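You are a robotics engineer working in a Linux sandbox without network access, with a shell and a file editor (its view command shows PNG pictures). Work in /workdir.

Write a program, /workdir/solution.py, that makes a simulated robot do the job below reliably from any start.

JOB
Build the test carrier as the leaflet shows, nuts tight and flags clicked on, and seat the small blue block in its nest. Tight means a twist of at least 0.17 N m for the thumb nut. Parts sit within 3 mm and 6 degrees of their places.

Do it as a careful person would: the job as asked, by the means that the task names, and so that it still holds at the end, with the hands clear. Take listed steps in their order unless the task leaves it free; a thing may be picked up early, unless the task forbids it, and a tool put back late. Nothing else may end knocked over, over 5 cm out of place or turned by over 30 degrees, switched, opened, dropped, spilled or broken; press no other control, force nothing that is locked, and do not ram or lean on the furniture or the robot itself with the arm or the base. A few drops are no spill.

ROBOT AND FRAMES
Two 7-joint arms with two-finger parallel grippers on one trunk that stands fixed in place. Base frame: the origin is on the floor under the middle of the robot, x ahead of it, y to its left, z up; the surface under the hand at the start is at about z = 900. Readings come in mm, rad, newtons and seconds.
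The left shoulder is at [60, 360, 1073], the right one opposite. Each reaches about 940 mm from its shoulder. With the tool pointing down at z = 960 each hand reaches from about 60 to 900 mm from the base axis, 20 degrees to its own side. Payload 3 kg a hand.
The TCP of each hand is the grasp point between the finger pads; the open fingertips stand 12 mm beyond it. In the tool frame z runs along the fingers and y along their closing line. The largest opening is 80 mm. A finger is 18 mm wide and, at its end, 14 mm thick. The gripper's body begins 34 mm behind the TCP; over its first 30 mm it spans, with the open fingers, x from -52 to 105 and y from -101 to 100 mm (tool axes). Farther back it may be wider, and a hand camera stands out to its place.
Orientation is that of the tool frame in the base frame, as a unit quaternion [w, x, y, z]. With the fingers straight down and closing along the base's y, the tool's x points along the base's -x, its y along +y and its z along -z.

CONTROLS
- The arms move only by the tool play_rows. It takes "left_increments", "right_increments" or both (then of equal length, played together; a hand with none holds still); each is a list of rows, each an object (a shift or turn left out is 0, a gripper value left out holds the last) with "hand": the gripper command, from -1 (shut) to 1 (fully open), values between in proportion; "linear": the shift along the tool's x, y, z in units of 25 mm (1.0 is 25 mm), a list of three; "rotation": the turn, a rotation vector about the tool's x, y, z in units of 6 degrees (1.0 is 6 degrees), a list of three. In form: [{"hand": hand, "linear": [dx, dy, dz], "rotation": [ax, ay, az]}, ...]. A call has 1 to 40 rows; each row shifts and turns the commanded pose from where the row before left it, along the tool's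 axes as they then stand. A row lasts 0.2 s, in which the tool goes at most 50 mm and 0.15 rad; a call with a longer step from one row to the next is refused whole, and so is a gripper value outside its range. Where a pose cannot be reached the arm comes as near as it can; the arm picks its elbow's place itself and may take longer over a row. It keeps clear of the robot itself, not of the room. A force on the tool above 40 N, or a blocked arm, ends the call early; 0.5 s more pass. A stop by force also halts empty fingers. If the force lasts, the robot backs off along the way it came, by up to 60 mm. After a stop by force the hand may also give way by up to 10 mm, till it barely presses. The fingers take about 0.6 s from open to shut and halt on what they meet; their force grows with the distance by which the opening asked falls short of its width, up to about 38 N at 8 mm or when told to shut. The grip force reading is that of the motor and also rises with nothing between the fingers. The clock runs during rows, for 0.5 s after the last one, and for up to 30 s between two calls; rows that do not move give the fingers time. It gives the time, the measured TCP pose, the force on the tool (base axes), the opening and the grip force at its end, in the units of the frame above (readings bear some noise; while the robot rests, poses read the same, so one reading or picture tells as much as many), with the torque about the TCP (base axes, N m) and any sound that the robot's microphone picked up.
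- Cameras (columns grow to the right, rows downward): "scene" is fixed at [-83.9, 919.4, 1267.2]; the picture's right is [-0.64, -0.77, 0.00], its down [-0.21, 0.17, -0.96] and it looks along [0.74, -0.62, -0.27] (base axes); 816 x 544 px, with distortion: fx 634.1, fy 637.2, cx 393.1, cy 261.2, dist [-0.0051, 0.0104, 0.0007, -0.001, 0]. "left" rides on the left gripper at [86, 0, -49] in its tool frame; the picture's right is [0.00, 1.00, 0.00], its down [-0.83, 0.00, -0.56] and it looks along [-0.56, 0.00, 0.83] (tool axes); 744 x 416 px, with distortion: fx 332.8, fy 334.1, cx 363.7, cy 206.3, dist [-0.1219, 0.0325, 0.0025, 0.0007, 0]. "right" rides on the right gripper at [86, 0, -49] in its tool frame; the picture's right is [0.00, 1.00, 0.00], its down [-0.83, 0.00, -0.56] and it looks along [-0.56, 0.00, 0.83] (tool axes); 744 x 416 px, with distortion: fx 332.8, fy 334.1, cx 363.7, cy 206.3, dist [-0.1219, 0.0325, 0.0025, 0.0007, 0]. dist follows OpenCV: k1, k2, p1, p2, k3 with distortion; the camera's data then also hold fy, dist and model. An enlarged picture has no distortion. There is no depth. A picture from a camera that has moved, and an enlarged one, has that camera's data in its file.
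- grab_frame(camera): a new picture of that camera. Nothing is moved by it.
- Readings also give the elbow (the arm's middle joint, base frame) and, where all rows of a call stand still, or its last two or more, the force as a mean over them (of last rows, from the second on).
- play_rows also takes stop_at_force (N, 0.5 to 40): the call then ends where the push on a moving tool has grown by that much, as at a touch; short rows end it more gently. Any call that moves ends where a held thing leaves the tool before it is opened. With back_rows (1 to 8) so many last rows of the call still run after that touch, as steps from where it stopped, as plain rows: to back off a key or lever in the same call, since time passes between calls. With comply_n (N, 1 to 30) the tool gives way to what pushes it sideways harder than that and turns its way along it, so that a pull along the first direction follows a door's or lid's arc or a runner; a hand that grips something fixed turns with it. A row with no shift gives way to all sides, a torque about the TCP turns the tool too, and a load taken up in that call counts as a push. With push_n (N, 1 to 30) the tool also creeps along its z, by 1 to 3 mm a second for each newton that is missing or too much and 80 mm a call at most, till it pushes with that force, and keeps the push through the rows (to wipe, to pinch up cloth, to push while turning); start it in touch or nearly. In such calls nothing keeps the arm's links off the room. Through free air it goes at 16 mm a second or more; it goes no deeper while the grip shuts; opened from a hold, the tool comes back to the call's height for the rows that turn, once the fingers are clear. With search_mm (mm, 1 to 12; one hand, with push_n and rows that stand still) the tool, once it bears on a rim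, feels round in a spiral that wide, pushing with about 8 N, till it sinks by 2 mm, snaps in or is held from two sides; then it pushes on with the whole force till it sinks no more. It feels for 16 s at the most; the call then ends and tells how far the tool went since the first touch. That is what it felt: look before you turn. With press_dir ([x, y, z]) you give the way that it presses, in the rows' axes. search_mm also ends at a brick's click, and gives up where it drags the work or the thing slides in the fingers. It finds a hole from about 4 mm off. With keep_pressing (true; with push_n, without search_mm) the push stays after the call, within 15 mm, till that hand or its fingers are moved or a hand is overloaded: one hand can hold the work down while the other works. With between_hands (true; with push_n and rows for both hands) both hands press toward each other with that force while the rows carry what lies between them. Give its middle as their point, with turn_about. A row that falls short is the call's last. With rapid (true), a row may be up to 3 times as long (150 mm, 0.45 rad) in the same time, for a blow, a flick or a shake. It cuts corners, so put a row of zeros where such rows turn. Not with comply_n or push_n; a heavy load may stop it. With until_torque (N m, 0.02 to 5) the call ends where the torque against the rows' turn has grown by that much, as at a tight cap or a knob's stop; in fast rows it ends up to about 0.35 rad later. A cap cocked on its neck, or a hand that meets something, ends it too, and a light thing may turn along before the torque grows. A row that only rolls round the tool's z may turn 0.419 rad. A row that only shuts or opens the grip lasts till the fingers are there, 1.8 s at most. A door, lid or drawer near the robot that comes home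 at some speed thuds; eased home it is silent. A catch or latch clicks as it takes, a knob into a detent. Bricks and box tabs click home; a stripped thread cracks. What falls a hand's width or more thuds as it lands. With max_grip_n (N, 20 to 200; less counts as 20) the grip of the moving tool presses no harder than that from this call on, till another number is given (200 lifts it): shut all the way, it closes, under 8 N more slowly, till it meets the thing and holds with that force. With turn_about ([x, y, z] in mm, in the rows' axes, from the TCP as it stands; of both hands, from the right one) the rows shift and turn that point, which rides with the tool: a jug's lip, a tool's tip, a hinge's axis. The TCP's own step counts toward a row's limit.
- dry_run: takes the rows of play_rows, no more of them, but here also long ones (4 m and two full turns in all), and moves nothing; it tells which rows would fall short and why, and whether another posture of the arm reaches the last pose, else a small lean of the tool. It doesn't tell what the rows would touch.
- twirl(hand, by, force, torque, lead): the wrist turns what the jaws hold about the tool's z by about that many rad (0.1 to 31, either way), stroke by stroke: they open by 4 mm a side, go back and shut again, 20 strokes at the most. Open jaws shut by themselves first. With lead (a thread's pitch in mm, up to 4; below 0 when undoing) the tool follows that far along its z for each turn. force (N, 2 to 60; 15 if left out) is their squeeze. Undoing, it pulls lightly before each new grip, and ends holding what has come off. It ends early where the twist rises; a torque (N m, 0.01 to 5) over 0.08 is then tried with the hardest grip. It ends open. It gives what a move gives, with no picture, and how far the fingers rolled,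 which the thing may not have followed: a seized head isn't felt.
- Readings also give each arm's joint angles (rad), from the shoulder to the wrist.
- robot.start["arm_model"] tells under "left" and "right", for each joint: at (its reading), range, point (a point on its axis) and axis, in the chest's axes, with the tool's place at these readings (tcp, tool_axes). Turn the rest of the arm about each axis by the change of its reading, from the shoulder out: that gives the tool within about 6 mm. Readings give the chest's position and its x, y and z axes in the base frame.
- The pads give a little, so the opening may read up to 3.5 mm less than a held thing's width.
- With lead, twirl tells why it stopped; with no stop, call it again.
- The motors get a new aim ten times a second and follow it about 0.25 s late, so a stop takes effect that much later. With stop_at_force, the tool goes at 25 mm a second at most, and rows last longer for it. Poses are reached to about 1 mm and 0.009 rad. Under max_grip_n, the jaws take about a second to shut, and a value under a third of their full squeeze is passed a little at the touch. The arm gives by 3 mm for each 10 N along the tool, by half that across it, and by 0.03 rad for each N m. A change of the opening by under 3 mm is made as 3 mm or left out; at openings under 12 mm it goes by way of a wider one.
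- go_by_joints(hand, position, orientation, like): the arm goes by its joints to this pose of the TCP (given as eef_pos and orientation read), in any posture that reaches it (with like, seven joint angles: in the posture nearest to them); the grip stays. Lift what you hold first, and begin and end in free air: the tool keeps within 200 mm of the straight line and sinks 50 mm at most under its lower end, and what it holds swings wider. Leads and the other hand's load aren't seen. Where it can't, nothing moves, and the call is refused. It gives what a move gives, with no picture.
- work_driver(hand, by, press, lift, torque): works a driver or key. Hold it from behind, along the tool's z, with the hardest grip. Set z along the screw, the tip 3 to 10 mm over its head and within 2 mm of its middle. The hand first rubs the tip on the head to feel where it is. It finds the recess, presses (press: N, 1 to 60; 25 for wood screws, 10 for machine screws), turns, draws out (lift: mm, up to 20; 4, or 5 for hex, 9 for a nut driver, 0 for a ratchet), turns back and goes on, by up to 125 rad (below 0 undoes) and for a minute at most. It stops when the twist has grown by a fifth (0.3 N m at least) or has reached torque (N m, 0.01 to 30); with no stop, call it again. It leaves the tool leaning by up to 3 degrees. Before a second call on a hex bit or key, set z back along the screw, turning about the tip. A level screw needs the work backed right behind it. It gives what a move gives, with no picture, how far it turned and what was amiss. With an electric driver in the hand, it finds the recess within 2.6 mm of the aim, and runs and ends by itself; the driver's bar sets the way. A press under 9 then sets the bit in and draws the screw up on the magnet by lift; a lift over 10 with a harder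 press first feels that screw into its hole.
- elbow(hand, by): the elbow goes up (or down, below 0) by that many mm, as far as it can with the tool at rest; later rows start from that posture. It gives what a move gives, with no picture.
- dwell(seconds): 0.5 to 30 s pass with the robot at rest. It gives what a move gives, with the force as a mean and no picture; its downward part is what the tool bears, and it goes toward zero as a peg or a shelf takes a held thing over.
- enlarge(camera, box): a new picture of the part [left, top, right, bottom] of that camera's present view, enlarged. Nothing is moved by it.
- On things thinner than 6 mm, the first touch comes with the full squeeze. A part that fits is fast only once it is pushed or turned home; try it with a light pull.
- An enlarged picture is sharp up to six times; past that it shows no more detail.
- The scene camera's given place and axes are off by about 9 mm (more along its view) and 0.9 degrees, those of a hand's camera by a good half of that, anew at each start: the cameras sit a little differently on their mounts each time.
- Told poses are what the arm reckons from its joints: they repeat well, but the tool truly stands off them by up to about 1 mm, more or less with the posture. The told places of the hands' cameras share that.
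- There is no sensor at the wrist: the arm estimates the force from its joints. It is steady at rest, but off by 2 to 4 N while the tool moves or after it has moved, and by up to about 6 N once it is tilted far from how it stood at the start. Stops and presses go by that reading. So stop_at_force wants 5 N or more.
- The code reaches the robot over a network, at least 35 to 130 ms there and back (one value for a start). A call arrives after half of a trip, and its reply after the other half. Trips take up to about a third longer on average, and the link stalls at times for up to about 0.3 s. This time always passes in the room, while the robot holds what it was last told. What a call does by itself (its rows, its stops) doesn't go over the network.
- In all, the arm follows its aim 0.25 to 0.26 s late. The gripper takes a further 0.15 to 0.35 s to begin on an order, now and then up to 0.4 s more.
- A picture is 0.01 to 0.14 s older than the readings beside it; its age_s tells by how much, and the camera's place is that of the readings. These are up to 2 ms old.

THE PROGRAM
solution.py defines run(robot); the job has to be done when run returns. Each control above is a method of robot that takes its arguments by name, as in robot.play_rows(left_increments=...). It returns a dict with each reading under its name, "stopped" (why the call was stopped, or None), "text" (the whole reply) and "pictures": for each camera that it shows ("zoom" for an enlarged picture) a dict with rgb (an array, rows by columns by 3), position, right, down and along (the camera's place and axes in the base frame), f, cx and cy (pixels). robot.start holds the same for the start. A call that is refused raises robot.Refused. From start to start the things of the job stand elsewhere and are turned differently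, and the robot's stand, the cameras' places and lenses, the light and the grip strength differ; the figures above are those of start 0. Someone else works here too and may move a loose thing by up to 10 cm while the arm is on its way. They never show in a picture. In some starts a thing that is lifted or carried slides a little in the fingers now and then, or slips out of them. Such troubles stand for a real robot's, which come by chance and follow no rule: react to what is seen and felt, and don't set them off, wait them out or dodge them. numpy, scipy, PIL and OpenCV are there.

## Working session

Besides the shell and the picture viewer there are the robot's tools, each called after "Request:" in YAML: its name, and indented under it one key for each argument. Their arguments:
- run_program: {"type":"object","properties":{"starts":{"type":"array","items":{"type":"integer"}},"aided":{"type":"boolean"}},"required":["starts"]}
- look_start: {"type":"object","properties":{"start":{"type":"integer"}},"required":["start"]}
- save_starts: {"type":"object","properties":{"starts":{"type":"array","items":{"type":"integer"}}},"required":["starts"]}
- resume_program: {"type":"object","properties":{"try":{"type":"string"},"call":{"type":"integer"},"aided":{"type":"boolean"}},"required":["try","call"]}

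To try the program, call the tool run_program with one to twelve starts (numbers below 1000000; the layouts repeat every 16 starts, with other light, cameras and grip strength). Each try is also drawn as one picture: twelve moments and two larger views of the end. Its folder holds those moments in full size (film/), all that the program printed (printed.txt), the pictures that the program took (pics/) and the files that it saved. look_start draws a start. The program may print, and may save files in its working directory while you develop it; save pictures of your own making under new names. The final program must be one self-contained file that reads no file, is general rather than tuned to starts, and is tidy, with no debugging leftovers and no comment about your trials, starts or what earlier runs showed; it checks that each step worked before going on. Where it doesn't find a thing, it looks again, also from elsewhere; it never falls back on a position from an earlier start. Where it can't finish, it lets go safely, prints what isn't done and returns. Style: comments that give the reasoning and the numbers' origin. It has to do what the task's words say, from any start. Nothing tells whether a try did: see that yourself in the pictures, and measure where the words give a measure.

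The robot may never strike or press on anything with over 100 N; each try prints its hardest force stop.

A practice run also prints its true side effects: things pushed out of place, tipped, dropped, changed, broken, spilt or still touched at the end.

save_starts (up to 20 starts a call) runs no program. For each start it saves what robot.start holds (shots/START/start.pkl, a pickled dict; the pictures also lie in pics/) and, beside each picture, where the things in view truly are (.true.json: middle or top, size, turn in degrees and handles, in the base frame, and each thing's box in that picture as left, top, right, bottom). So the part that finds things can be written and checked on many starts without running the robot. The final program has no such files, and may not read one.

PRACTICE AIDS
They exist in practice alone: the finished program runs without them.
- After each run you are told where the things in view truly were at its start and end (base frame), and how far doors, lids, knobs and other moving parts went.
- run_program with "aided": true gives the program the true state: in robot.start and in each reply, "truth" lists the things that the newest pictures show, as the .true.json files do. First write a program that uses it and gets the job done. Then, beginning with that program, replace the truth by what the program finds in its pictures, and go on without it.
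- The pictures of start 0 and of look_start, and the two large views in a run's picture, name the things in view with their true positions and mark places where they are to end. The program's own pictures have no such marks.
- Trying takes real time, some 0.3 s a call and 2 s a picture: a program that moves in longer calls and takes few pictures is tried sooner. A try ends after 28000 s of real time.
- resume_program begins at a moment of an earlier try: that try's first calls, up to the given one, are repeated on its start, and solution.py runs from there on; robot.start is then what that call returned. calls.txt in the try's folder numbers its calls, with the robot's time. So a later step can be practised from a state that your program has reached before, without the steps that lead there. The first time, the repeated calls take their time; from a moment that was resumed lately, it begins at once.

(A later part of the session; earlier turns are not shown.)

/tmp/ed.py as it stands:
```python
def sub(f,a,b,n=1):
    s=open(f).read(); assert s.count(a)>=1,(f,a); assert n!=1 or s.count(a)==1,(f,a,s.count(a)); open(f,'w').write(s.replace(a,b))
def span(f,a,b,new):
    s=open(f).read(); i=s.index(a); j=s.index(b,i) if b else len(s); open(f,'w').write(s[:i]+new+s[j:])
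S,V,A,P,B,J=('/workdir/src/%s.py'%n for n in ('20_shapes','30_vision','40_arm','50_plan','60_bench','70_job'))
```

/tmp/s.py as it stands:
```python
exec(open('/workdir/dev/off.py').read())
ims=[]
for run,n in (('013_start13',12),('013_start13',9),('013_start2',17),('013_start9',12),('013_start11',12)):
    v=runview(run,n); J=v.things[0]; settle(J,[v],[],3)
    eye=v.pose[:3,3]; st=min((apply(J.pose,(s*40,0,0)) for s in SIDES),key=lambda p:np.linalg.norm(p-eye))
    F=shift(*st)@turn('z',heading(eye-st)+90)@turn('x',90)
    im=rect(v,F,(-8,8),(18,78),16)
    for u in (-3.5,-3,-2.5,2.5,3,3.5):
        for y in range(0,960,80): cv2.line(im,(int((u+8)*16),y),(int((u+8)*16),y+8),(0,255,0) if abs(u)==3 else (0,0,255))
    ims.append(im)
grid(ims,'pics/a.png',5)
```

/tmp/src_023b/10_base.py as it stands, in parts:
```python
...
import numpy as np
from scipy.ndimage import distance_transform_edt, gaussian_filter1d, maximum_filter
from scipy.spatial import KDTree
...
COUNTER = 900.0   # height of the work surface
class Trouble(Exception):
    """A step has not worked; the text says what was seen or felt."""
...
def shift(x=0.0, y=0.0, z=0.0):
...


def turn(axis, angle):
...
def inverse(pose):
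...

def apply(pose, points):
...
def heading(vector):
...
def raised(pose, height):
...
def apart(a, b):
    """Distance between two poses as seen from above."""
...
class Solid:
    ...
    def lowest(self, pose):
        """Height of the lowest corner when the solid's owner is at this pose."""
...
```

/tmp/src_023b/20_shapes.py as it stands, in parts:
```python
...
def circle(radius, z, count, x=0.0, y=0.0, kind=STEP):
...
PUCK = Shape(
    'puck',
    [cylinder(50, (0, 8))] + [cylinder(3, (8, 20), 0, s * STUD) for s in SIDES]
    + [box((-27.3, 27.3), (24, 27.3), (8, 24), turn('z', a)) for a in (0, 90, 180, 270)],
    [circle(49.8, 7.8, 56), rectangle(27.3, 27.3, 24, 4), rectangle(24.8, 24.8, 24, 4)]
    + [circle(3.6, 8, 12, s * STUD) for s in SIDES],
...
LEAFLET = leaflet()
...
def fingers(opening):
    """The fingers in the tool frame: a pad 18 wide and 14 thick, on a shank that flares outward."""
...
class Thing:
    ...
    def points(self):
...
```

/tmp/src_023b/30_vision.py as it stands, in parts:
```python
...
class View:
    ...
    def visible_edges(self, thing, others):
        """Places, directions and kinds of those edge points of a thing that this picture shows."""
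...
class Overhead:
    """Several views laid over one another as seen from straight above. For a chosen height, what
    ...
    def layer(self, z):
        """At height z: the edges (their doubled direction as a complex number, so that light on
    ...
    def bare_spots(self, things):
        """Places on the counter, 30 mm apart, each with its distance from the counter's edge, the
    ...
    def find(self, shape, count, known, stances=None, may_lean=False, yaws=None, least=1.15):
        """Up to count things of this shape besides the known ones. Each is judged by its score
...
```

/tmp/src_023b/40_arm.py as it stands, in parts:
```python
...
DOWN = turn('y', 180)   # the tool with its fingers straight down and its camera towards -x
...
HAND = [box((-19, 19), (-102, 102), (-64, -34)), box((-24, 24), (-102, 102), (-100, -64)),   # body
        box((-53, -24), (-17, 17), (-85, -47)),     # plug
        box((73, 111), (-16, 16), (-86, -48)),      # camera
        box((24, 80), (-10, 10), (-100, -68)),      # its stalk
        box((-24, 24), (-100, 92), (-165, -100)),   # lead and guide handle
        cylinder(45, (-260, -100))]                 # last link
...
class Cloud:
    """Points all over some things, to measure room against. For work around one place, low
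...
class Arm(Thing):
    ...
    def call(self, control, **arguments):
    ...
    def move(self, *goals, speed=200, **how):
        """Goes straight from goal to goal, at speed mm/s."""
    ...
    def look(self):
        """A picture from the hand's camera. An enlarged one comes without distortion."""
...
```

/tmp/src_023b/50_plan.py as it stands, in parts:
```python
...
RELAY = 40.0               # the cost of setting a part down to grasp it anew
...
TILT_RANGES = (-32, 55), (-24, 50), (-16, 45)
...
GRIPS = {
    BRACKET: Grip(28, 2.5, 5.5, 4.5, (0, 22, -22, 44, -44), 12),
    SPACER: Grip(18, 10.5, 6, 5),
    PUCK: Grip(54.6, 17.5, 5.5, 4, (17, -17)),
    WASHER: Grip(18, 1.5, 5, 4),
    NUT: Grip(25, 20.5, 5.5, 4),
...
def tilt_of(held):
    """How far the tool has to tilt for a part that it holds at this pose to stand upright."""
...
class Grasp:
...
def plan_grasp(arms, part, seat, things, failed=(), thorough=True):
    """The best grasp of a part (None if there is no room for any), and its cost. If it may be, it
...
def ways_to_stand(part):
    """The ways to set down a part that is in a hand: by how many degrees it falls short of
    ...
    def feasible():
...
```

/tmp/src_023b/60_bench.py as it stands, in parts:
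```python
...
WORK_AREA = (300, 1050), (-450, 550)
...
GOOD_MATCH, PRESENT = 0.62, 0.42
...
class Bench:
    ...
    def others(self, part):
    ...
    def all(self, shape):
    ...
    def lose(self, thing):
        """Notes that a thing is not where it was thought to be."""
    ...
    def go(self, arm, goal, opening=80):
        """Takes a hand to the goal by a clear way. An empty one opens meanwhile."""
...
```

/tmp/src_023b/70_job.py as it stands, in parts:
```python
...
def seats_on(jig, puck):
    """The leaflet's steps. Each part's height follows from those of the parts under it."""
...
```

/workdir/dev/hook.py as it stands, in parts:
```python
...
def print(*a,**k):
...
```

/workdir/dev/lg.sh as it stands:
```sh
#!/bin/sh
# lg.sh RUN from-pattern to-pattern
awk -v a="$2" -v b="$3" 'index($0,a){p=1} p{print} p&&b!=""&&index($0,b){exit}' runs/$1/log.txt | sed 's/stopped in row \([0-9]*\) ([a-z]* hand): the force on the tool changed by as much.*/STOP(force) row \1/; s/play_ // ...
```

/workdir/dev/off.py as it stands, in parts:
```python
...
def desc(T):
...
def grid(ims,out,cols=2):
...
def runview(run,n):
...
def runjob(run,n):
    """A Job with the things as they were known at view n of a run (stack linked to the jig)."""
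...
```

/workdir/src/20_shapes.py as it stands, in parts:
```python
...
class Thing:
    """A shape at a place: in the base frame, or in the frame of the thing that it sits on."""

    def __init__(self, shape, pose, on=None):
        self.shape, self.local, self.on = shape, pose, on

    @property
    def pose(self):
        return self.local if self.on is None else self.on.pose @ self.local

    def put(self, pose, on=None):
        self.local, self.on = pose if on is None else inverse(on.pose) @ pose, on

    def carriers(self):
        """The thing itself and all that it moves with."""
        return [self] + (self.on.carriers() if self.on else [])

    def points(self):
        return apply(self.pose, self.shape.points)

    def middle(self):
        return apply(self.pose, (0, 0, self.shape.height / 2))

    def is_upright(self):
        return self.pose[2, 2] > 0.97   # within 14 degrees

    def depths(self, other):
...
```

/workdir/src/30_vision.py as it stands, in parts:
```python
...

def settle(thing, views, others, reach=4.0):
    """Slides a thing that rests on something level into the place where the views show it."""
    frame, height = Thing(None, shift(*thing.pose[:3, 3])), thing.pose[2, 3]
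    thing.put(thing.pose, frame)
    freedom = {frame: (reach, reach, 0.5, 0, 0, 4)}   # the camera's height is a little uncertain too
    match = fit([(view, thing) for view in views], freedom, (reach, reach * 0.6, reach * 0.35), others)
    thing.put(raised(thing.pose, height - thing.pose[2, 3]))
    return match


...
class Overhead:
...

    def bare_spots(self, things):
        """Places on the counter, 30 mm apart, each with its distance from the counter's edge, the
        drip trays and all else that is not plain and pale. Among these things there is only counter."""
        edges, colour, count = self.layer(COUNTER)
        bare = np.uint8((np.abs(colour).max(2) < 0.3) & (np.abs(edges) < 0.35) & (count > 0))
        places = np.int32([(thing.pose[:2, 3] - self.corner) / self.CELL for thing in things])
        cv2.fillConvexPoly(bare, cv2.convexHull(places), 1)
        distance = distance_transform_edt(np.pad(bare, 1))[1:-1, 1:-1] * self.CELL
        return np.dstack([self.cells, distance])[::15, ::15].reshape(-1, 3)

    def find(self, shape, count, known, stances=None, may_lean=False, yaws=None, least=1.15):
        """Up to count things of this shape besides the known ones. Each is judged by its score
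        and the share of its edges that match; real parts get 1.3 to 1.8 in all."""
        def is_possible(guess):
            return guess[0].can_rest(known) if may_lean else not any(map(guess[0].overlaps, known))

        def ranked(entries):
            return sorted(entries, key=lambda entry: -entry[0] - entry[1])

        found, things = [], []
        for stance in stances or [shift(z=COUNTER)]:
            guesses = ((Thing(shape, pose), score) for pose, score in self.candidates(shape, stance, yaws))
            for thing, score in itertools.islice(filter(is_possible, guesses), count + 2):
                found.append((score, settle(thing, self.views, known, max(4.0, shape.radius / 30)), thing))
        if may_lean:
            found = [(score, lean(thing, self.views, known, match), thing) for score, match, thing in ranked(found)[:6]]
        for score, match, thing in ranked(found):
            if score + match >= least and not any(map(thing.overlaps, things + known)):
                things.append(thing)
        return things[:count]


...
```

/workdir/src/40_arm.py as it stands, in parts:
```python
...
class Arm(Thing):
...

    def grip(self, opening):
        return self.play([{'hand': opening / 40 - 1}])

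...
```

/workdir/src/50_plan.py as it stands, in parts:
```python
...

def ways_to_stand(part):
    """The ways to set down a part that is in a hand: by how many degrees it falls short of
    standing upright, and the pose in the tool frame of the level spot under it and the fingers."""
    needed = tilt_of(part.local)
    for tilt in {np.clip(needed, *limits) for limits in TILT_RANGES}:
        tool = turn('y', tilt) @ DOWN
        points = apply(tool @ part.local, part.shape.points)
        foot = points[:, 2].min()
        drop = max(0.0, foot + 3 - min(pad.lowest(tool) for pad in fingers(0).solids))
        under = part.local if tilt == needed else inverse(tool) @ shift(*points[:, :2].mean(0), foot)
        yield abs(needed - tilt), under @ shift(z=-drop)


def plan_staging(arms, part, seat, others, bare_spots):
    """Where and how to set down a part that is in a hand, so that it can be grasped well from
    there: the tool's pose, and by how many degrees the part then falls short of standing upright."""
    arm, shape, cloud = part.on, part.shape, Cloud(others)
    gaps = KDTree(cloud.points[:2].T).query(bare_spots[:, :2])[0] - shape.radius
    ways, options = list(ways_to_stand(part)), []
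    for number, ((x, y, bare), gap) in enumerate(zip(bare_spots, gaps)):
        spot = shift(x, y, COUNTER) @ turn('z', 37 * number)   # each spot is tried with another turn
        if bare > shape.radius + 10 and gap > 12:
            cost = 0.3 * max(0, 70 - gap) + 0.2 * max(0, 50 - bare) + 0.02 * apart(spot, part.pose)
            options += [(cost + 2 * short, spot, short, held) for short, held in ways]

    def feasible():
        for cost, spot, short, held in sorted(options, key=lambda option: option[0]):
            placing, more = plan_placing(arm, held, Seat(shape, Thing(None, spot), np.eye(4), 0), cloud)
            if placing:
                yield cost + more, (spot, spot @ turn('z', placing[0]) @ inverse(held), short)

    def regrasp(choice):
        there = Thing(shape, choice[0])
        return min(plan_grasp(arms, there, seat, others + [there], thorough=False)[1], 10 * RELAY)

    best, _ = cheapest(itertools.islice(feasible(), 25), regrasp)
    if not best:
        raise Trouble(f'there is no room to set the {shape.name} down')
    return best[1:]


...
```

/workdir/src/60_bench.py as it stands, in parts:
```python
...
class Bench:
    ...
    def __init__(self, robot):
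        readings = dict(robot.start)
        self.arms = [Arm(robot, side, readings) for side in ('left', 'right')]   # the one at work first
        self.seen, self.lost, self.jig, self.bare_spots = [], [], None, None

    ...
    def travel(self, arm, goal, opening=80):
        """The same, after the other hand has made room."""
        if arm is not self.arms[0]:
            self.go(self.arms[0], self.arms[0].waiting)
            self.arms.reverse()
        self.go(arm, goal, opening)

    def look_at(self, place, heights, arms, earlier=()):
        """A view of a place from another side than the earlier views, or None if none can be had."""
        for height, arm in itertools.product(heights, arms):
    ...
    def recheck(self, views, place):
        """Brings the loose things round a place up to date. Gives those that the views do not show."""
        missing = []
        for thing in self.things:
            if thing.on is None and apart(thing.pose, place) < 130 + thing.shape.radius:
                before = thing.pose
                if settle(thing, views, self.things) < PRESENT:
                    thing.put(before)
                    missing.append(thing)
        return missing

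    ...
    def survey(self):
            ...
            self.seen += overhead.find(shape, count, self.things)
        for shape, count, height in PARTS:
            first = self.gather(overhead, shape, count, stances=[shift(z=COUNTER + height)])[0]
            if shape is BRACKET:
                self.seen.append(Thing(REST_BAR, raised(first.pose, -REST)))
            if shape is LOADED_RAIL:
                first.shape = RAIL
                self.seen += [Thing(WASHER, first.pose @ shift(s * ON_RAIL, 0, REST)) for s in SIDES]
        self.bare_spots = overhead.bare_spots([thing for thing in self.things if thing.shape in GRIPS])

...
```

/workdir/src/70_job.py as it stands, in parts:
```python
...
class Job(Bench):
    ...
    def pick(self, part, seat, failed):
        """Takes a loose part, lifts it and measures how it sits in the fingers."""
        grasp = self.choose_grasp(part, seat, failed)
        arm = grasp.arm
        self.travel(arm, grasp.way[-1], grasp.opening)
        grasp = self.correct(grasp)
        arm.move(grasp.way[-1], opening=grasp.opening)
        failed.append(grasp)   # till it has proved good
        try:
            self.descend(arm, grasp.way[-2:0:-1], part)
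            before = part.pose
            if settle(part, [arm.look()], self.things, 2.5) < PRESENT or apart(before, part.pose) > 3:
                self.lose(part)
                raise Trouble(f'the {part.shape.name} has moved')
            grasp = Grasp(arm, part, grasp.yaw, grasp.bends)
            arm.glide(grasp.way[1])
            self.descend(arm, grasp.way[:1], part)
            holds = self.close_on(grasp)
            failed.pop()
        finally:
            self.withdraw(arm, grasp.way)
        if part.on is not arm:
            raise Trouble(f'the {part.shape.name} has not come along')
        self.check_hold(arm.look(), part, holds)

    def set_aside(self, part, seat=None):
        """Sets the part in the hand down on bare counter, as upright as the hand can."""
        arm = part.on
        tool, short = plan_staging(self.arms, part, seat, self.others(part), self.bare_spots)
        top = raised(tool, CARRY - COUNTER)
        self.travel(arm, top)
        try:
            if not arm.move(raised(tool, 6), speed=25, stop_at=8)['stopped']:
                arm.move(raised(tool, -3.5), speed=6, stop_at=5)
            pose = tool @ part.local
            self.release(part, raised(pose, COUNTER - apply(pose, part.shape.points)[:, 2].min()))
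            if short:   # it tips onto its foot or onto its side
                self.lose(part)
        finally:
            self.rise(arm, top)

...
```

View /tmp/a.png

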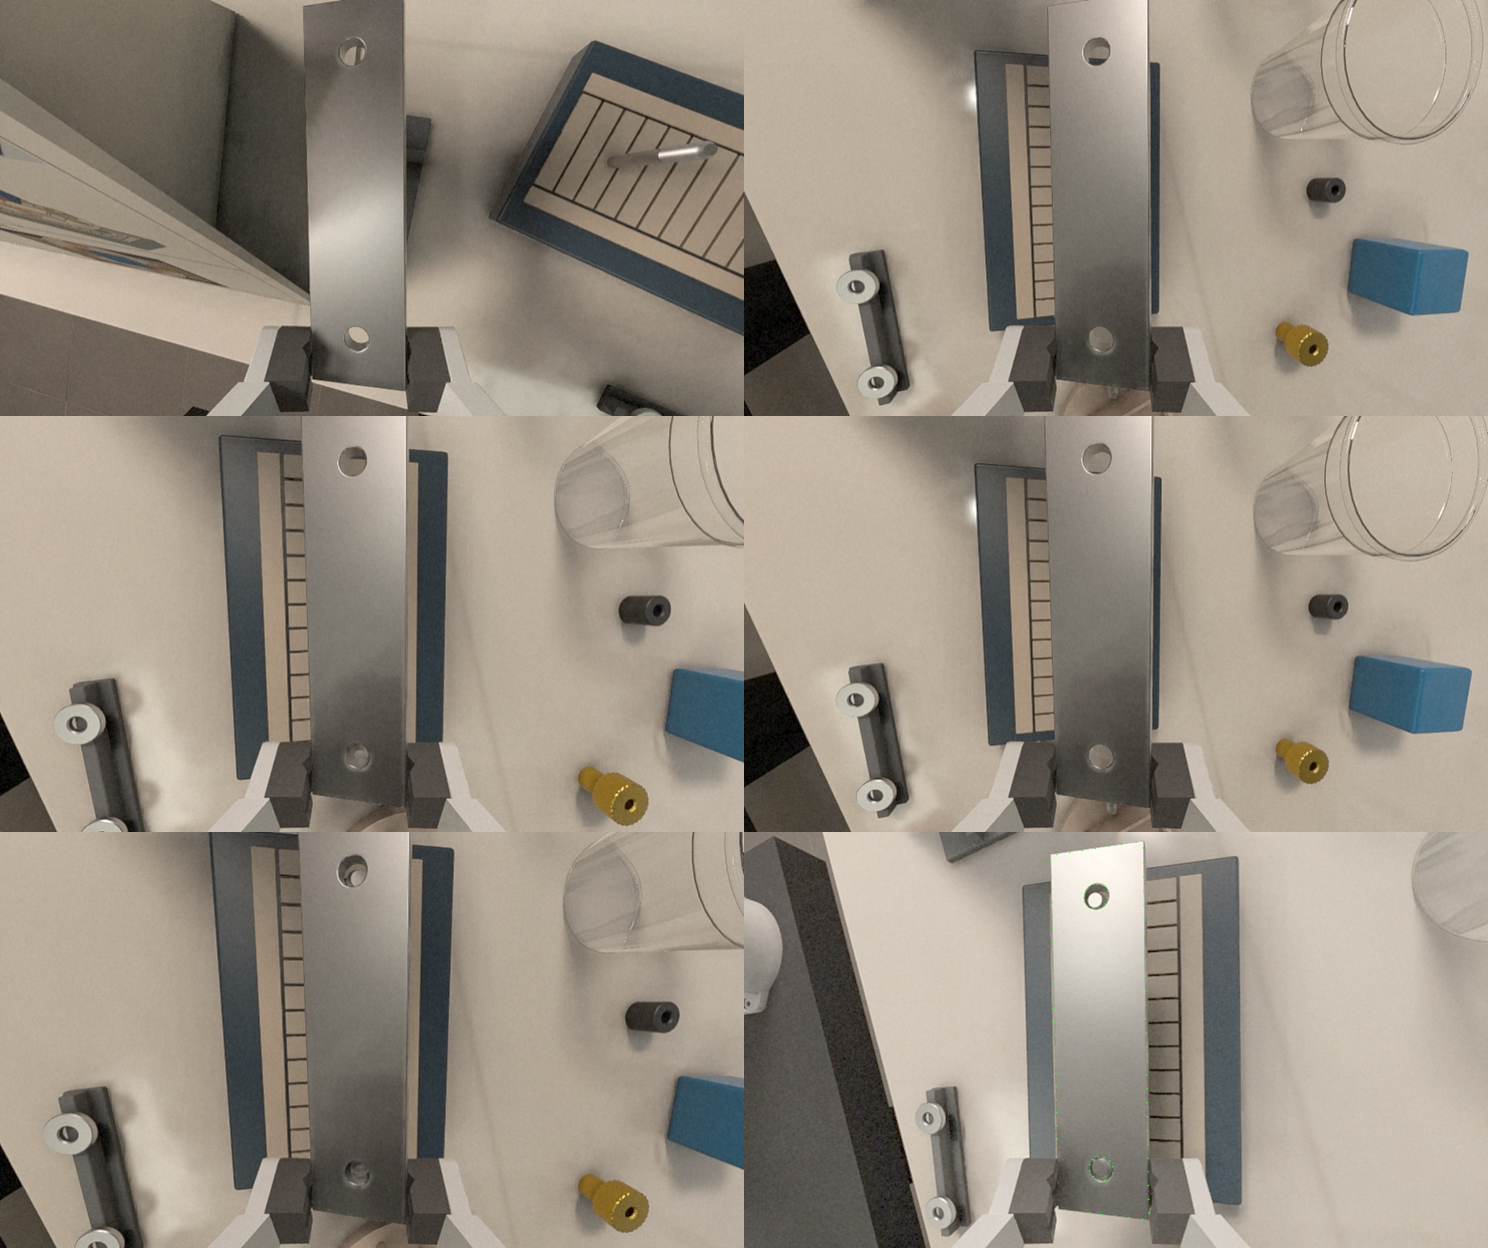

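```bash
cd /workdir; export OMP_NUM_THREADS=1 OPENBLAS_NUM_THREADS=1; cat > /tmp/st1.py <<'EOF'
exec(open('/workdir/dev/off.py').read())
ims=[]
for run,n in (('025_start102',13),('023_start72',12),('023_start48',13),('023_start51',13)):
    job,v=runjob(run,n)
    views=[runview(run,k) for k in range(8)]
    last={runview(run,k).side:runview(run,k).camera for k in (8,9,10)}
    for w in views: w.camera=last[w.side]
    oh=Overhead(views,*WORK_AREA,job.all(LEAFLET))
    loose=[t for t in runview(run,10).things if t.shape in GRIPS]
    bs=oh.bare_spots(loose)
    e,c,cnt=oh.layer(COUNTER)
    im=np.uint8(np.clip(np.exp(c[...,::-1])*200,0,255)); im=cv2.resize(im,None,fx=1.4,fy=1.4)
    cloud=Cloud(job.others(v.held[0]) if v.held else job.things); gaps=KDTree(cloud.points[:2].T).query(bs[:,:2])[0]
    for (x,y,b),g in zip(bs,gaps):
        p=(int((x-300)*.7),int((y+450)*.7))
        cv2.circle(im,p,2,(0,200,0) if b>66 and g>68 else (255,0,0) if b>22 and g>24 else (0,0,255),-1)
    ims.append(im)
grid(ims,'/tmp/a.png',4)
EOF
python /tmp/st1.py
```

```text
(no output)
```

View /tmp/a.png

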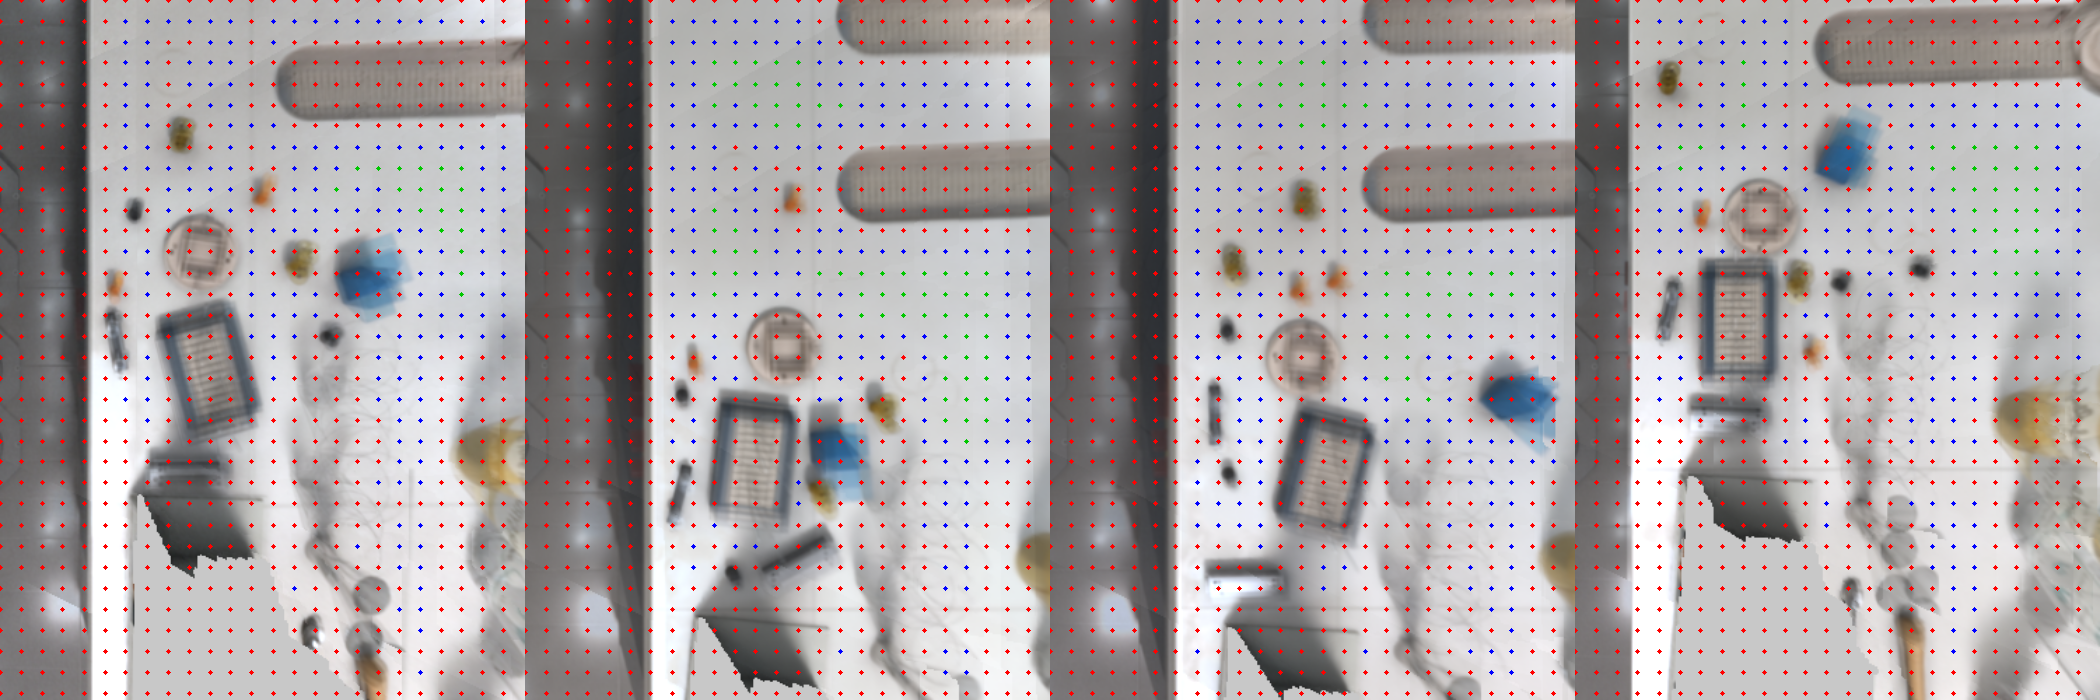

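```bash
cd /workdir; cat > /tmp/gs.py <<'EOF'
import glob,re,sys
for f in sorted(glob.glob('runs/%s/log.txt'%sys.argv[1])):
    L=open(f).read().split('\n'); cur=None
    for l in L+['> inspect']:
        if l.startswith('> choose_grasp'): name=l.split('[')[0][15:].strip()
        if l.strip().startswith('grasp '): cur=dict(name=name,g=re.sub(r'\s+',' ',l.strip()[6:]),rounds=0,ev=[])
        if cur:
            if ' n24 ' in l: cur['rounds']+=1
            if l.startswith('!!!'): cur['ev'].append(l[4:50])
            if l.startswith('> set_aside'): cur['ev'].append('ASIDE')
            if l.startswith('> inspect'):
                if cur['name'] in sys.argv[2].split(','): print(f.split('/')[1],cur['name'],cur['g'],'rounds',cur['rounds'],cur['ev'])
                cur=None
EOF
python /tmp/gs.py '0[12]*' bracket | grep -v DROP | cut -c1-200; python /tmp/gs.py '0[12]*' puck | grep -v DROP| cut -c1-200
```

```text
013_start11 bracket left yaw 180 bends [-35.1 -4.1 12.4 0.1 0. 0. 0. ] room 6.6 cost 17.7 rounds 0 []
013_start13 bracket right yaw 180 bends [-43.3 0. -16. 0. 0. 0. 0. ] room 4.6 cost 22.5 rounds 0 []
013_start2 bracket left yaw 180 bends [-43.6 5.3 -16.5 0. 0. 0. 0. ] room 5.5 cost 24.6 rounds 0 []
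013_start9 bracket right yaw 180 bends [-22. 0. 24. 0. 0. 0. 0.] room 4.9 cost 19.7 rounds 0 []
018_start11 bracket left yaw 180 bends [-40.2 -3.4 13.4 0. 0. 0. 0. ] room 6.5 cost 18.8 rounds 4 []
018_start13 bracket right yaw 180 bends [-44. 0. -24. 0. 0. 0. 0.] room 9.0 cost 20.4 rounds 6 []
018_start2 bracket left yaw 0 bends [44. 5.9 16.6 0. 0. 0. 0. ] room 7.0 cost 22.1 rounds 4 []
018_start9 bracket right yaw 180 bends [-22. 0. 24. 0. 0. 0. 0.] room 6.0 cost 17.9 rounds 4 []
019_start11 bracket left yaw 180 bends [-35. -3.5 12. 0. 0. 0. 0. ] room 6.6 cost 16.9 rounds 4 []
019_start13 bracket right yaw 180 bends [-44. 0. -24. 0. 0. 0. 0.] room 9.0 cost 20.4 rounds 28 ['the bracket does not go on: trying again', 'the bracket does not go on: trying again', 'the bracket do
019_start14 bracket right yaw 0 bends [44. 0. 0. 0. 0. 0. 0.] room 6.6 cost 12.8 rounds 1 ['Not done: row 2 steps farther than a row can; ']
019_start2 bracket left yaw 0 bends [43.6 5.7 15.4 0. 0. 0. 0. ] room 7.0 cost 22.2 rounds 4 []
019_start3 bracket left yaw 180 bends [44. 0. 24. 0. 0. 0. 0.] room 9.0 cost 20.5 rounds 4 []
019_start9 bracket right yaw 180 bends [-4.5 0. 18.3 0. 0. 0. 0. ] room 6.8 cost 9.1 rounds 5 []
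021_start32 bracket left yaw 180 bends [-22. 0. -12. 0. 0. 0. 0.] room 7.1 cost 10.0 rounds 4 []
021_start33 bracket left yaw 180 bends [44. 0. 24. 0. 0. 0. 0.] room 9.0 cost 20.7 rounds 4 []
021_start34 bracket left yaw 180 bends [-44. 5.6 -15.9 0. 0. 0. 0. ] room 7.0 cost 21.6 rounds 4 []
021_start36 bracket left yaw 180 bends [44. 6.6 19.2 0.6 1.5 -4.7 0. ] room 5.0 cost 33.8 rounds 4 []
021_start37 bracket right yaw 180 bends [ 15.5 0. 0. 13.7 1.4 0. -19.6] room 5.4 cost 34.8 rounds 0 ['Setback: the bracket is not where it was.', 'Stopped: the bracket could not be put in its p']
021_start38 bracket left yaw 0 bends [ 44. 3.8 27.2 -12.8 1. -7. -0.7] room 3.3 cost 53.4 rounds 4 []
021_start39 bracket left yaw 180 bends [ 13. -3. 6.2 10.6 0. -5.2 -28.2] room 4.5 cost 38.5 rounds 4 []
021_start40 bracket left yaw 180 bends [-0.3 -0.8 -2.6 2. 0. 0.2 0. ] room 6.9 cost 4.4 rounds 4 []
021_start42 bracket left yaw 180 bends [22. 0. 45. 0. 0. 0. 0.] room 9.0 cost 21.6 rounds 4 []
021_start44 bracket left yaw 180 bends [38.8 0. 0.8 0. 0. 0. -8.5] room 7.0 cost 12.7 rounds 4 []
021_start46 bracket right yaw 0 bends [44. 0. 0. 0. 0. 0. 0.] room 6.0 cost 14.4 rounds 4 []
021_start47 bracket left yaw 180 bends [-44. 0. -12. 0. 0. 0. 0.] room 9.0 cost 15.6 rounds 4 []
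022_start33 bracket left yaw 180 bends [44. 0. 24. 0. 0. 0. 0.] room 12.0 cost 20.7 rounds 4 []
022_start36 bracket left yaw 180 bends [42.1 2.9 29.4 4. 1.4 -3.7 -0.4] room 3.0 cost 42.6 rounds 4 []
022_start37 bracket right yaw 0 bends [ 0. 0.2 6.3 13.3 0. 0. -32.6] room 5.8 cost 35.7 rounds 4 []
022_start38 bracket left yaw 180 bends [ 44. 0.1 30.2 -14. 1.2 -6.8 0. ] room 4.8 cost 49.1 rounds 4 []
022_start39 bracket left yaw 180 bends [ 25.5 -2.9 0. 11.9 0. -5.4 -26.5] room 4.6 cost 39.6 rounds 4 []
022_start59 bracket left yaw 180 bends [-35.6 -3.8 12.4 0. 0.6 0. 0. ] room 7.0 cost 17.2 rounds 4 []
022_start61 bracket right yaw 0 bends [44. 0. 24. 0. 0. 0. 0.] room 10.4 cost 20.2 rounds 4 []
022_start62 bracket right yaw 0 bends [44. 0. 0. 0. 0. 0. 0.] room 6.4 cost 13.2 rounds 4 []
022_start63 bracket left yaw 180 bends [-44. 0. -12. 0. 0. 0. 0.] room 13.2 cost 15.6 rounds 4 []
023_start24 bracket left yaw 180 bends [ 0. 0. -1.5 3.4 0. 0. 0. ] room 7.2 cost 5.2 rounds 4 []
023_start25 bracket right yaw 180 bends [-22. 0. 24. 0. 0. 0. 0.] room 6.9 cost 15.7 rounds 4 []
023_start26 bracket left yaw 180 bends [22. 0. 45. 0. 0. 0. 0.] room 9.0 cost 21.6 rounds 4 []
023_start28 bracket left yaw 180 bends [38.9 0. 0.8 0. 0. 0. -9.5] room 7.0 cost 13.0 rounds 4 []
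023_start48 bracket left yaw 180 bends [-44. 0. 0. 0. 0. 0. 0.] room 14.6 cost 11.3 rounds 4 []
023_start49 bracket left yaw 180 bends [44. 0. 24. 0. 0. 0. 0.] room 8.5 cost 20.7 rounds 4 []
023_start50 bracket right yaw 0 bends [44. 0. 36. 0. 0. 0. 0.] room 8.8 cost 24.5 rounds 4 []
023_start51 bracket left yaw 180 bends [44. 0. 24. 0. 0. 0. 0.] room 8.4 cost 20.7 rounds 4 []
023_start53 bracket right yaw 0 bends [ 19.7 0. 0. 12. 0.1 -2.6 -26.1] room 3.4 cost 42.7 rounds 4 []
023_start72 bracket left yaw 180 bends [0. 0. 0. 0. 0. 0. 0.] room 6.4 cost 2.6 rounds 0 ['RECOVERED bracket tilt -0', 'ASIDE', 'Setback: there is no room to set the bracket d', 'RECOVERED bracket til
025_start102 bracket left yaw 0 bends [ 44. 1.8 31.2 -11.5 0. -7.6 0. ] room 0.1 cost 58.0 rounds 5 []
013_start13 puck right yaw 0 bends [17. 0. 0. 0. 0. 0. 0.] room 12.0 cost 4.3 rounds 0 ['the puck does not go in: trying again', 'Not done: the puck does not go in']
018_start11 puck left yaw 180 bends [-17. 0. 0. 0. 0. 0. 0.] room 10.8 cost 5.3 rounds 4 []
018_start13 puck right yaw 0 bends [17. 0. 0. 0. 0. 0. 0.] room 12.0 cost 4.9 rounds 4 []
018_start2 puck right yaw 0 bends [-17. 0. 0. 0. 0. 0. 0.] room 12.0 cost 4.5 rounds 4 []
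018_start9 puck right yaw 0 bends [-17. 0. 0. 0. 0. 0. 0.] room 12.0 cost 5.0 rounds 4 []
019_start11 puck left yaw 180 bends [-17. 0. 0. 0. 0. 0. 0.] room 11.1 cost 5.3 rounds 4 []
019_start3 puck right yaw 0 bends [17. 0. 0. 0. 0. 0. 0.] room 12.0 cost 4.5 rounds 4 []
019_start9 puck right yaw 0 bends [17. 0. 0. 0. 0. 0. 0.] room 11.1 cost 4.9 rounds 4 []
021_start33 puck left yaw 0 bends [-17. 0. 0. 0. 0. 0. 0.] room 12.0 cost 8.6 rounds 4 []
021_start34 puck right yaw 0 bends [-17. 0. 0. 0. 0. 0. 0.] room 12.0 cost 4.5 rounds 4 []
021_start36 puck left yaw 180 bends [-17. 0. -0.3 2.3 0.2 0. -15.2] room 6.8 cost 19.1 rounds 5 []
021_start38 puck left yaw 180 bends [-17. 0. 0. 0. 0. 0. 0.] room 12.0 cost 4.5 rounds 4 []
021_start39 puck left yaw 180 bends [-17. 0. 0. 0. 0. 0. 0.] room 12.0 cost 5.7 rounds 4 []
021_start40 puck left yaw 180 bends [17. 0. 0. 0. 0. 0. 0.] room 12.0 cost 5.6 rounds 4 []
021_start42 puck left yaw 180 bends [-17. 0. 0. 0. 0. 0. 0.] room 12.0 cost 4.6 rounds 4 []
021_start44 puck right yaw 180 bends [17. -4.9 3.4 2.7 0. 0. 0. ] room 1.5 cost 33.5 rounds 4 []
021_start46 puck left yaw 180 bends [-17. 0. -12. 0. 0. 0. 0.] room 6.9 cost 12.9 rounds 5 []
021_start47 puck right yaw 0 bends [17. 0. 0. 0. 0. 0. 0.] room 12.0 cost 4.3 rounds 4 []
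022_start33 puck right yaw 180 bends [17. 0. 0. 0. 0. 0. 0.] room 12.0 cost 4.8 rounds 4 []
022_start36 puck left yaw 180 bends [-17. 0. -2. 1.8 0. 0. -13.8] room 7.0 cost 18.1 rounds 5 []
022_start37 puck right yaw 0 bends [17. 0. 0. 0. 0. 0. 0.] room 12.0 cost 4.9 rounds 4 []
022_start38 puck left yaw 0 bends [17. 0. 0. 0. 0. 0. 0.] room 12.0 cost 4.4 rounds 4 []
022_start39 puck right yaw 0 bends [-17. 0. 0. 0. 0. 0. 0.] room 12.0 cost 4.4 rounds 4 []
022_start59 puck left yaw 180 bends [-17. 0. 0. 0. 0. 0. 0.] room 10.6 cost 5.3 rounds 4 []
022_start61 puck right yaw 0 bends [17. 0. 0. 0. 0. 0. 0.] room 12.0 cost 4.5 rounds 4 []
022_start62 puck left yaw 180 bends [-17. 0. -12. 0. 0. 0. 0.] room 6.9 cost 13.3 rounds 5 []
022_start63 puck right yaw 0 bends [-17. 0. 0. 0. 0. 0. 0.] room 12.0 cost 5.5 rounds 4 []
023_start24 puck left yaw 180 bends [17. 0. 0. 0. 0. 0. 0.] room 6.0 cost 7.6 rounds 4 []
023_start25 puck right yaw 0 bends [17. 0. 0. 0. 0. 0. 0.] room 6.0 cost 7.4 rounds 4 []
023_start26 puck left yaw 180 bends [-17. 0. 0. 0. 0. 0. 0.] room 6.0 cost 7.2 rounds 4 []
023_start28 puck right yaw 180 bends [17. -5.8 0.6 1.4 0. 0. 0. ] room 0.2 cost 34.0 rounds 4 []
023_start48 puck left yaw 180 bends [-17. 0. 0. 0. 0. 0. 0.] room 6.0 cost 7.5 rounds 4 []
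023_start49 puck left yaw 0 bends [-15.4 0. 2.3 0. 0.6 0. 0. ] room 7.1 cost 8.2 rounds 4 []
023_start50 puck right yaw 0 bends [-17. 0. 0. 0. 0. 0. 0.] room 6.0 cost 7.6 rounds 4 []
023_start51 puck right yaw 0 bends [17. 0. 0. 0. 0. 0. 0.] room 6.0 cost 7.0 rounds 4 []
023_start53 puck right yaw 0 bends [17. 0. 0. 0. 0. 0. 0.] room 6.0 cost 7.4 rounds 4 []
```

```bash
cd /workdir; cat > /tmp/e1.py <<'EOF'
exec(open('/tmp/ed.py').read())
B0='/workdir/src/10_base.py'
sub(B0,'from scipy.ndimage import distance_transform_edt, gaussian_filter1d','from scipy.ndimage import binary_erosion, gaussian_filter1d')
span(V,'    def bare_spots(self','    def find(self','''    def bare_counter(self, things):
        """Places on the bare counter, 20 mm apart, and points all along its bounds: its edge, the drip
        trays and all else that is not plain and pale. Among these things there is only counter."""
        edges, colour, count = self.layer(COUNTER)
        bare = np.uint8((np.abs(colour).max(2) < 0.3) & (np.abs(edges) < 0.35) & (count > 0))
        places = np.int32([(thing.pose[:2, 3] - self.corner) / self.CELL for thing in things])
        cv2.fillConvexPoly(bare, cv2.convexHull(places), 1)
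        inner = binary_erosion(bare)
        return self.cells[::10, ::10][inner[::10, ::10]], self.cells[bare > inner]

''')
sub(B,'self.seen, self.lost, self.jig, self.bare_spots = ','self.seen, self.lost, self.jig, self.counter = ')
sub(B,'self.bare_spots = overhead.bare_spots(','self.counter = overhead.bare_counter(')
sub(J,'self.others(part), self.bare_spots)','self.others(part), *self.counter)')
span(P,'def ways_to_stand(part)','    def feasible():','''def ways_to_stand(part):
    """The ways to set down a part that is in a hand: by how many degrees it falls short of
    standing upright, and the pose in the tool frame of the level spot under it and the fingers."""
    tilts = {np.clip(tilt_of(part.local), *limits) for limits in TILT_RANGES}
    for tool in [inverse(part.local)] + [turn('y', tilt) @ DOWN for tilt in tilts]:
        pose = tool @ part.local
        points = apply(pose, part.shape.points)
        foot = min(points[:, 2].min(), *(pad.lowest(tool) - 3 for pad in fingers(0).solids))
        if min(solid.lowest(tool) for solid in HAND) > foot + 2:
            spot = shift(*points[:, :2].mean(0), foot) @ turn('z', heading(pose[:, 0]))
            yield np.degrees(np.arccos(min(1.0, pose[2, 2]))), inverse(tool) @ spot


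def plan_staging(arms, part, seat, others, places, bounds):
    """Where and how to set down a part that is in a hand, so that it can be grasped well from
    there: the tool's pose, and by how many degrees the part then falls short of standing upright."""
    arm, shape, cloud = part.on, part.shape, Cloud(others)
    obstacles, footprint = KDTree(np.vstack([cloud.points[:2].T, bounds])), shape.points[::len(shape.points) // 60]
    ways, options = list(ways_to_stand(part)), []
    for number, place in enumerate(places):
        spot = shift(*place, COUNTER) @ turn('z', 37 * number)   # each place is tried with another turn
        if (gap := obstacles.query(apply(spot, footprint)[:, :2])[0].min()) > 12:
            cost = 0.3 * max(0, 70 - gap) + 0.02 * apart(spot, part.pose)
            options += [(cost + 2 * short, spot, short, held) for short, held in ways]

''')
sub(P,'itertools.islice(feasible(), 25)','itertools.islice(feasible(), 40)')
sub(J,'''                arm.move(raised(tool, -3.5), speed=6, stop_at=5)
            pose = tool @ part.local
''','''                arm.move(raised(tool, -15), speed=6, stop_at=5)
            pose = tool @ part.local
''')
sub(J,"if short:   # it tips","if short > 5:   # it tips")
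# hidden things are not missing
sub(V,'''def settle(thing, views''','''def is_in_view(thing, views, others):
    """Whether the views would show enough of a thing to tell if it is there."""
    return sum(len(view.visible_edges(thing, others)[0]) for view in views) >= 20


def settle(thing, views''')
sub(B,'''        """Brings the loose things round a place up to date. Gives those that the views do not show."""
        missing = []
        for thing in self.things:
            if thing.on is None and apart(thing.pose, place) < 130 + thing.shape.radius:
''','''        """Brings the loose things round a place up to date. Gives those that ought to show and do not."""
        missing = []
        for thing in self.things:
            is_near = thing.on is None and apart(thing.pose, place) < 130 + thing.shape.radius
            if is_near and is_in_view(thing, views, self.things):
''')
sub(J,'''            before = part.pose
            if settle(part, [arm.look()], self.things, 2.5) < PRESENT or apart(before, part.pose) > 3:
                self.lose(part)
                raise Trouble(f'the {part.shape.name} has moved')
''','''            before, views = part.pose, [arm.look()]
            if is_in_view(part, views, self.things):
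                if settle(part, views, self.things, 2.5) < PRESENT or apart(before, part.pose) > 3:
                    self.lose(part)
                    raise Trouble(f'the {part.shape.name} has moved')
''')
# wound-up shoulder
sub(A,'''    def grip(self, opening):''','''    @property
    def is_twisted(self):
        """On long ways the first and third joints can turn against each other, till they near their limits."""
        return np.abs(self.readings[self.side + '_joint angles'][0:3:2]).max() > 1.6

    def untwist(self):
        """Takes on the posture that the arm had at the start, with the tool where it is."""
        position, orientation = (self.readings[self.side + key] for key in ('_eef_pos', '_orientation'))
        self.call('go_by_joints', hand=self.side, position=position, orientation=orientation,
                  like=self.robot.start[self.side + '_joint angles'])
        self.aim = self.pose

    def grip(self, opening):''')
sub(B,'''            self.arms.reverse()
        self.go(arm, goal, opening)''','''            self.arms.reverse()
        if arm.is_twisted:
            self.go(arm, raised(arm.waiting, 60))   # the hand may sink by 50 mm meanwhile
            arm.untwist()
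        self.go(arm, goal, opening)''')
EOF
python /tmp/e1.py; export OMP_NUM_THREADS=1 OPENBLAS_NUM_THREADS=1; cat > /tmp/st2.py <<'EOF'
exec(open('/workdir/dev/off.py').read())
for run,n in (('025_start102',13),('023_start48',13),('023_start51',13),('023_start53',13),('023_start50',13),('023_start28',13),('023_start26',13),('022_start38',13),('022_start39',13),('022_start36',13)):
    job,v=runjob(run,n)
    if not v.held: print(run,'nothing held'); continue
    views=[runview(run,k) for k in range(8)]
    last={runview(run,k).side:runview(run,k).camera for k in (8,9,10)}
    for w in views: w.camera=last[w.side]
    oh=Overhead(views,*WORK_AREA,job.all(LEAFLET))
    loose=[t for t in runview(run,10).things if t.shape in GRIPS]
    c=oh.bare_counter(loose); part=v.held[0]; seat=seats_on(job.jig,job.all(PUCK)[0])[0]
    for s in (seat,None):
        t=time.time()
        try: tool,short=plan_staging(job.arms,part,s,job.others(part),*c); print(run,part.shape.name,v.side,len(c[0]),desc(tool@part.local),'short %.1f'%short,'%.1fs'%(time.time()-t))
        except Trouble as e: print(run,e,time.time()-t)
EOF
python /tmp/st2.py
```

```text
025_start102 bracket left 989 [ 560.1  -190.38  906.93 -164.     -0.22    9.05] short 9.1 3.9s
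025_start102 bracket left 989 [ 560.1  -190.38  906.93 -164.     -0.22    9.05] short 9.1 6.2s
023_start48 bracket left 1045 [780.    50.   906.27  96.    -0.    -0.11] short 0.1 16.9s
023_start48 bracket left 1045 [780.    50.   906.27  96.    -0.    -0.11] short 0.1 20.3s
023_start51 bracket left 1068 [ 519.99 -250.01  909.26  -42.     -0.     -0.25] short 0.3 12.7s
023_start51 bracket left 1068 [ 519.99 -250.01  909.26  -42.     -0.     -0.25] short 0.3 27.7s
023_start53 bracket right 1024 [ 759.91 -210.54  906.39   -9.      0.06  -12.69] short 12.7 9.4s
023_start53 bracket right 1024 [ 759.91 -210.54  906.39   -9.      0.06  -12.69] short 12.7 21.3s
023_start50 bracket right 1087 [ 680.    -30.    910.11 -168.      0.      0.  ] short 0.0 7.8s
023_start50 bracket right 1087 [ 680.    -30.    910.11 -168.      0.      0.  ] short 0.0 8.0s
023_start28 bracket left 1034 [540.   -70.   906.32 102.     0.     0.08] short 0.1 14.1s
023_start28 bracket left 1034 [540.   -70.   906.32 102.     0.     0.08] short 0.1 25.0s
023_start26 bracket left 1029 [ 740.   -110.    910.82   27.      0.      0.  ] short 0.0 10.1s
023_start26 bracket left 1029 [ 740.   -110.    910.82   27.      0.      0.  ] short 0.0 20.5s
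022_start38 bracket left 1006 [500.   -70.   906.12  75.     0.    -0.02] short 0.0 6.4s
022_start38 bracket left 1006 [500.   -70.   906.12  75.     0.    -0.02] short 0.0 12.2s
022_start39 nothing held
022_start36 bracket left 1107 [719.99  90.01 906.36  51.     0.     0.29] short 0.3 16.7s
022_start36 bracket left 1107 [719.99  90.01 906.36  51.     0.     0.29] short 0.3 21.7s
```

```bash
cd /workdir; export OMP_NUM_THREADS=1 OPENBLAS_NUM_THREADS=1; cat > /tmp/e2.py <<'EOF'
exec(open('/tmp/ed.py').read())
sub(P,'''        return min(plan_grasp(arms, there, seat, others + [there], thorough=False)[1], 10 * RELAY)
''','''        cost = plan_grasp(arms, there, seat, others + [there], thorough=False)[1] - RELAY * (seat is None)
        return np.clip(cost - 10, 0, 10 * RELAY)   # a plain grasp costs up to 10
''')
EOF
python /tmp/e2.py; python /tmp/st2.py; W=200 dev/lg.sh 023_start73 "DROP spacer" "look 57" | grep -v "^ #.* n[0-9]" | cut -c1-220
```

```text
025_start102 bracket left 989 [ 560.1  -190.38  906.93 -164.     -0.22    9.05] short 9.1 3.0s
025_start102 bracket left 989 [ 560.1  -190.38  906.93 -164.     -0.22    9.05] short 9.1 4.7s
023_start48 bracket left 1045 [780.    50.   906.27  96.    -0.    -0.11] short 0.1 14.3s
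023_start48 bracket left 1045 [780.    50.   906.27  96.    -0.    -0.11] short 0.1 14.8s
023_start51 bracket left 1068 [ 519.99 -250.01  909.26  -42.     -0.     -0.25] short 0.3 8.1s
023_start51 bracket left 1068 [ 519.99 -250.01  909.26  -42.     -0.     -0.25] short 0.3 17.4s
023_start53 bracket right 1024 [ 759.91 -210.54  906.39   -9.      0.06  -12.69] short 12.7 5.3s
023_start53 bracket right 1024 [ 759.91 -210.54  906.39   -9.      0.06  -12.69] short 12.7 13.1s
023_start50 bracket right 1087 [ 680.    -30.    910.11 -168.      0.      0.  ] short 0.0 7.0s
023_start50 bracket right 1087 [ 680.    -30.    910.11 -168.      0.      0.  ] short 0.0 7.7s
023_start28 bracket left 1034 [540.   -70.   906.32 102.     0.     0.08] short 0.1 5.2s
023_start28 bracket left 1034 [540.   -70.   906.32 102.     0.     0.08] short 0.1 9.2s
023_start26 bracket left 1029 [ 740.   -110.    910.82   27.      0.      0.  ] short 0.0 6.2s
023_start26 bracket left 1029 [ 740.   -110.    910.82   27.      0.      0.  ] short 0.0 9.1s
022_start38 bracket left 1006 [500.   -70.   906.12  75.     0.    -0.02] short 0.0 3.9s
022_start38 bracket left 1006 [500.   -70.   906.12  75.     0.    -0.02] short 0.0 7.3s
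022_start39 nothing held
022_start36 bracket left 1107 [719.99  90.01 906.36  51.     0.     0.29] short 0.3 11.5s
022_start36 bracket left 1107 [719.99  90.01 906.36  51.     0.     0.29] short 0.3 14.9s
!!! DROP spacer h 74 tilt 20 [530. -212.5 975.5 0.5 19.8 4.9]
!!! Setback: the spacer has not come along.
> relocate spacer [810 real, 147 cpu]
> search [810 real, 147 cpu]
 #145 look 43 right
 #147 look 44 right
 #149 look 45 right
 recheck v43 thumb nut 0.7; flag 0.5; spacer 0.3;
 #151 look 46 right
 #153 look 47 right
 #155 look 48 right
 recheck v46 thumb nut 0.3;
 found spacer [432.3 -178.2 909. 74.5 90. 0. ] truth [([617.0, -235.0, 908.0], -54.0, 0), ([434.0, -170.0, 909.0], 75.0, 90)]
> pick spacer [844 real, 155 cpu]
> choose_grasp spacer [844 real, 155 cpu]
 grasp left yaw 180 bends [0 0 -24 0 0 0 0] room 0.6 cost 24.6
 #158 look 49 left
 recheck v49 thumb nut MISSING; spacer 1.2; ERR [-0.1 -1.6 -0. ] yaw 0.0 tt 90
 #161 look 50 left
 fit v50 0.40 spacer [430.9 -180.3 909.4 75.9 90. 0. ] ERR [-1.2 -2.6 0.4] yaw 0.0 tt 90;
!!! Setback: the spacer has moved.
> relocate spacer [865 real, 156 cpu]
> search [865 real, 156 cpu]
 #164 look 51 left
 #166 look 52 left
 #168 look 53 left
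 recheck v51 thumb nut 0.3;
 found spacer [432.7 -176.6 909. 75.5 90. 0. ] truth [([617.0, -235.0, 908.0], -54.0, 0), ([434.0, -170.0, 909.0], 75.0, 90)]
> pick spacer [886 real, 160 cpu]
> choose_grasp spacer [886 real, 160 cpu]
 grasp right yaw 0 bends [0 0 45 0 0 0 0] room 0.6 cost 31.9
 #171 look 54 right
 recheck v54 thumb nut MISSING; spacer 2.4; ERR [0.6 -1.2 0. ] yaw -0.0 tt 90
 #174 look 55 right
 fit v55 0.77 spacer [432.2 -178.6 909. 77.2 90. 0. ] ERR [0. -0.8 0. ] yaw -0.0 tt 90;
 #179 look 56 right
 hold v56 0.94 moved [-6.52 -0.31 6.13 0.88 -3.99 1.26] [433.1 -178.4 998.6 59.5 85.8 -17.4] ERR [-0.1 -0.7 -8.9] yaw 0.0 tt 90
> set_aside spacer [923 real, 162 cpu]
> relocate spacer [958 real, 165 cpu]
> search [958 real, 165 cpu]
 #186 look 57 right
```

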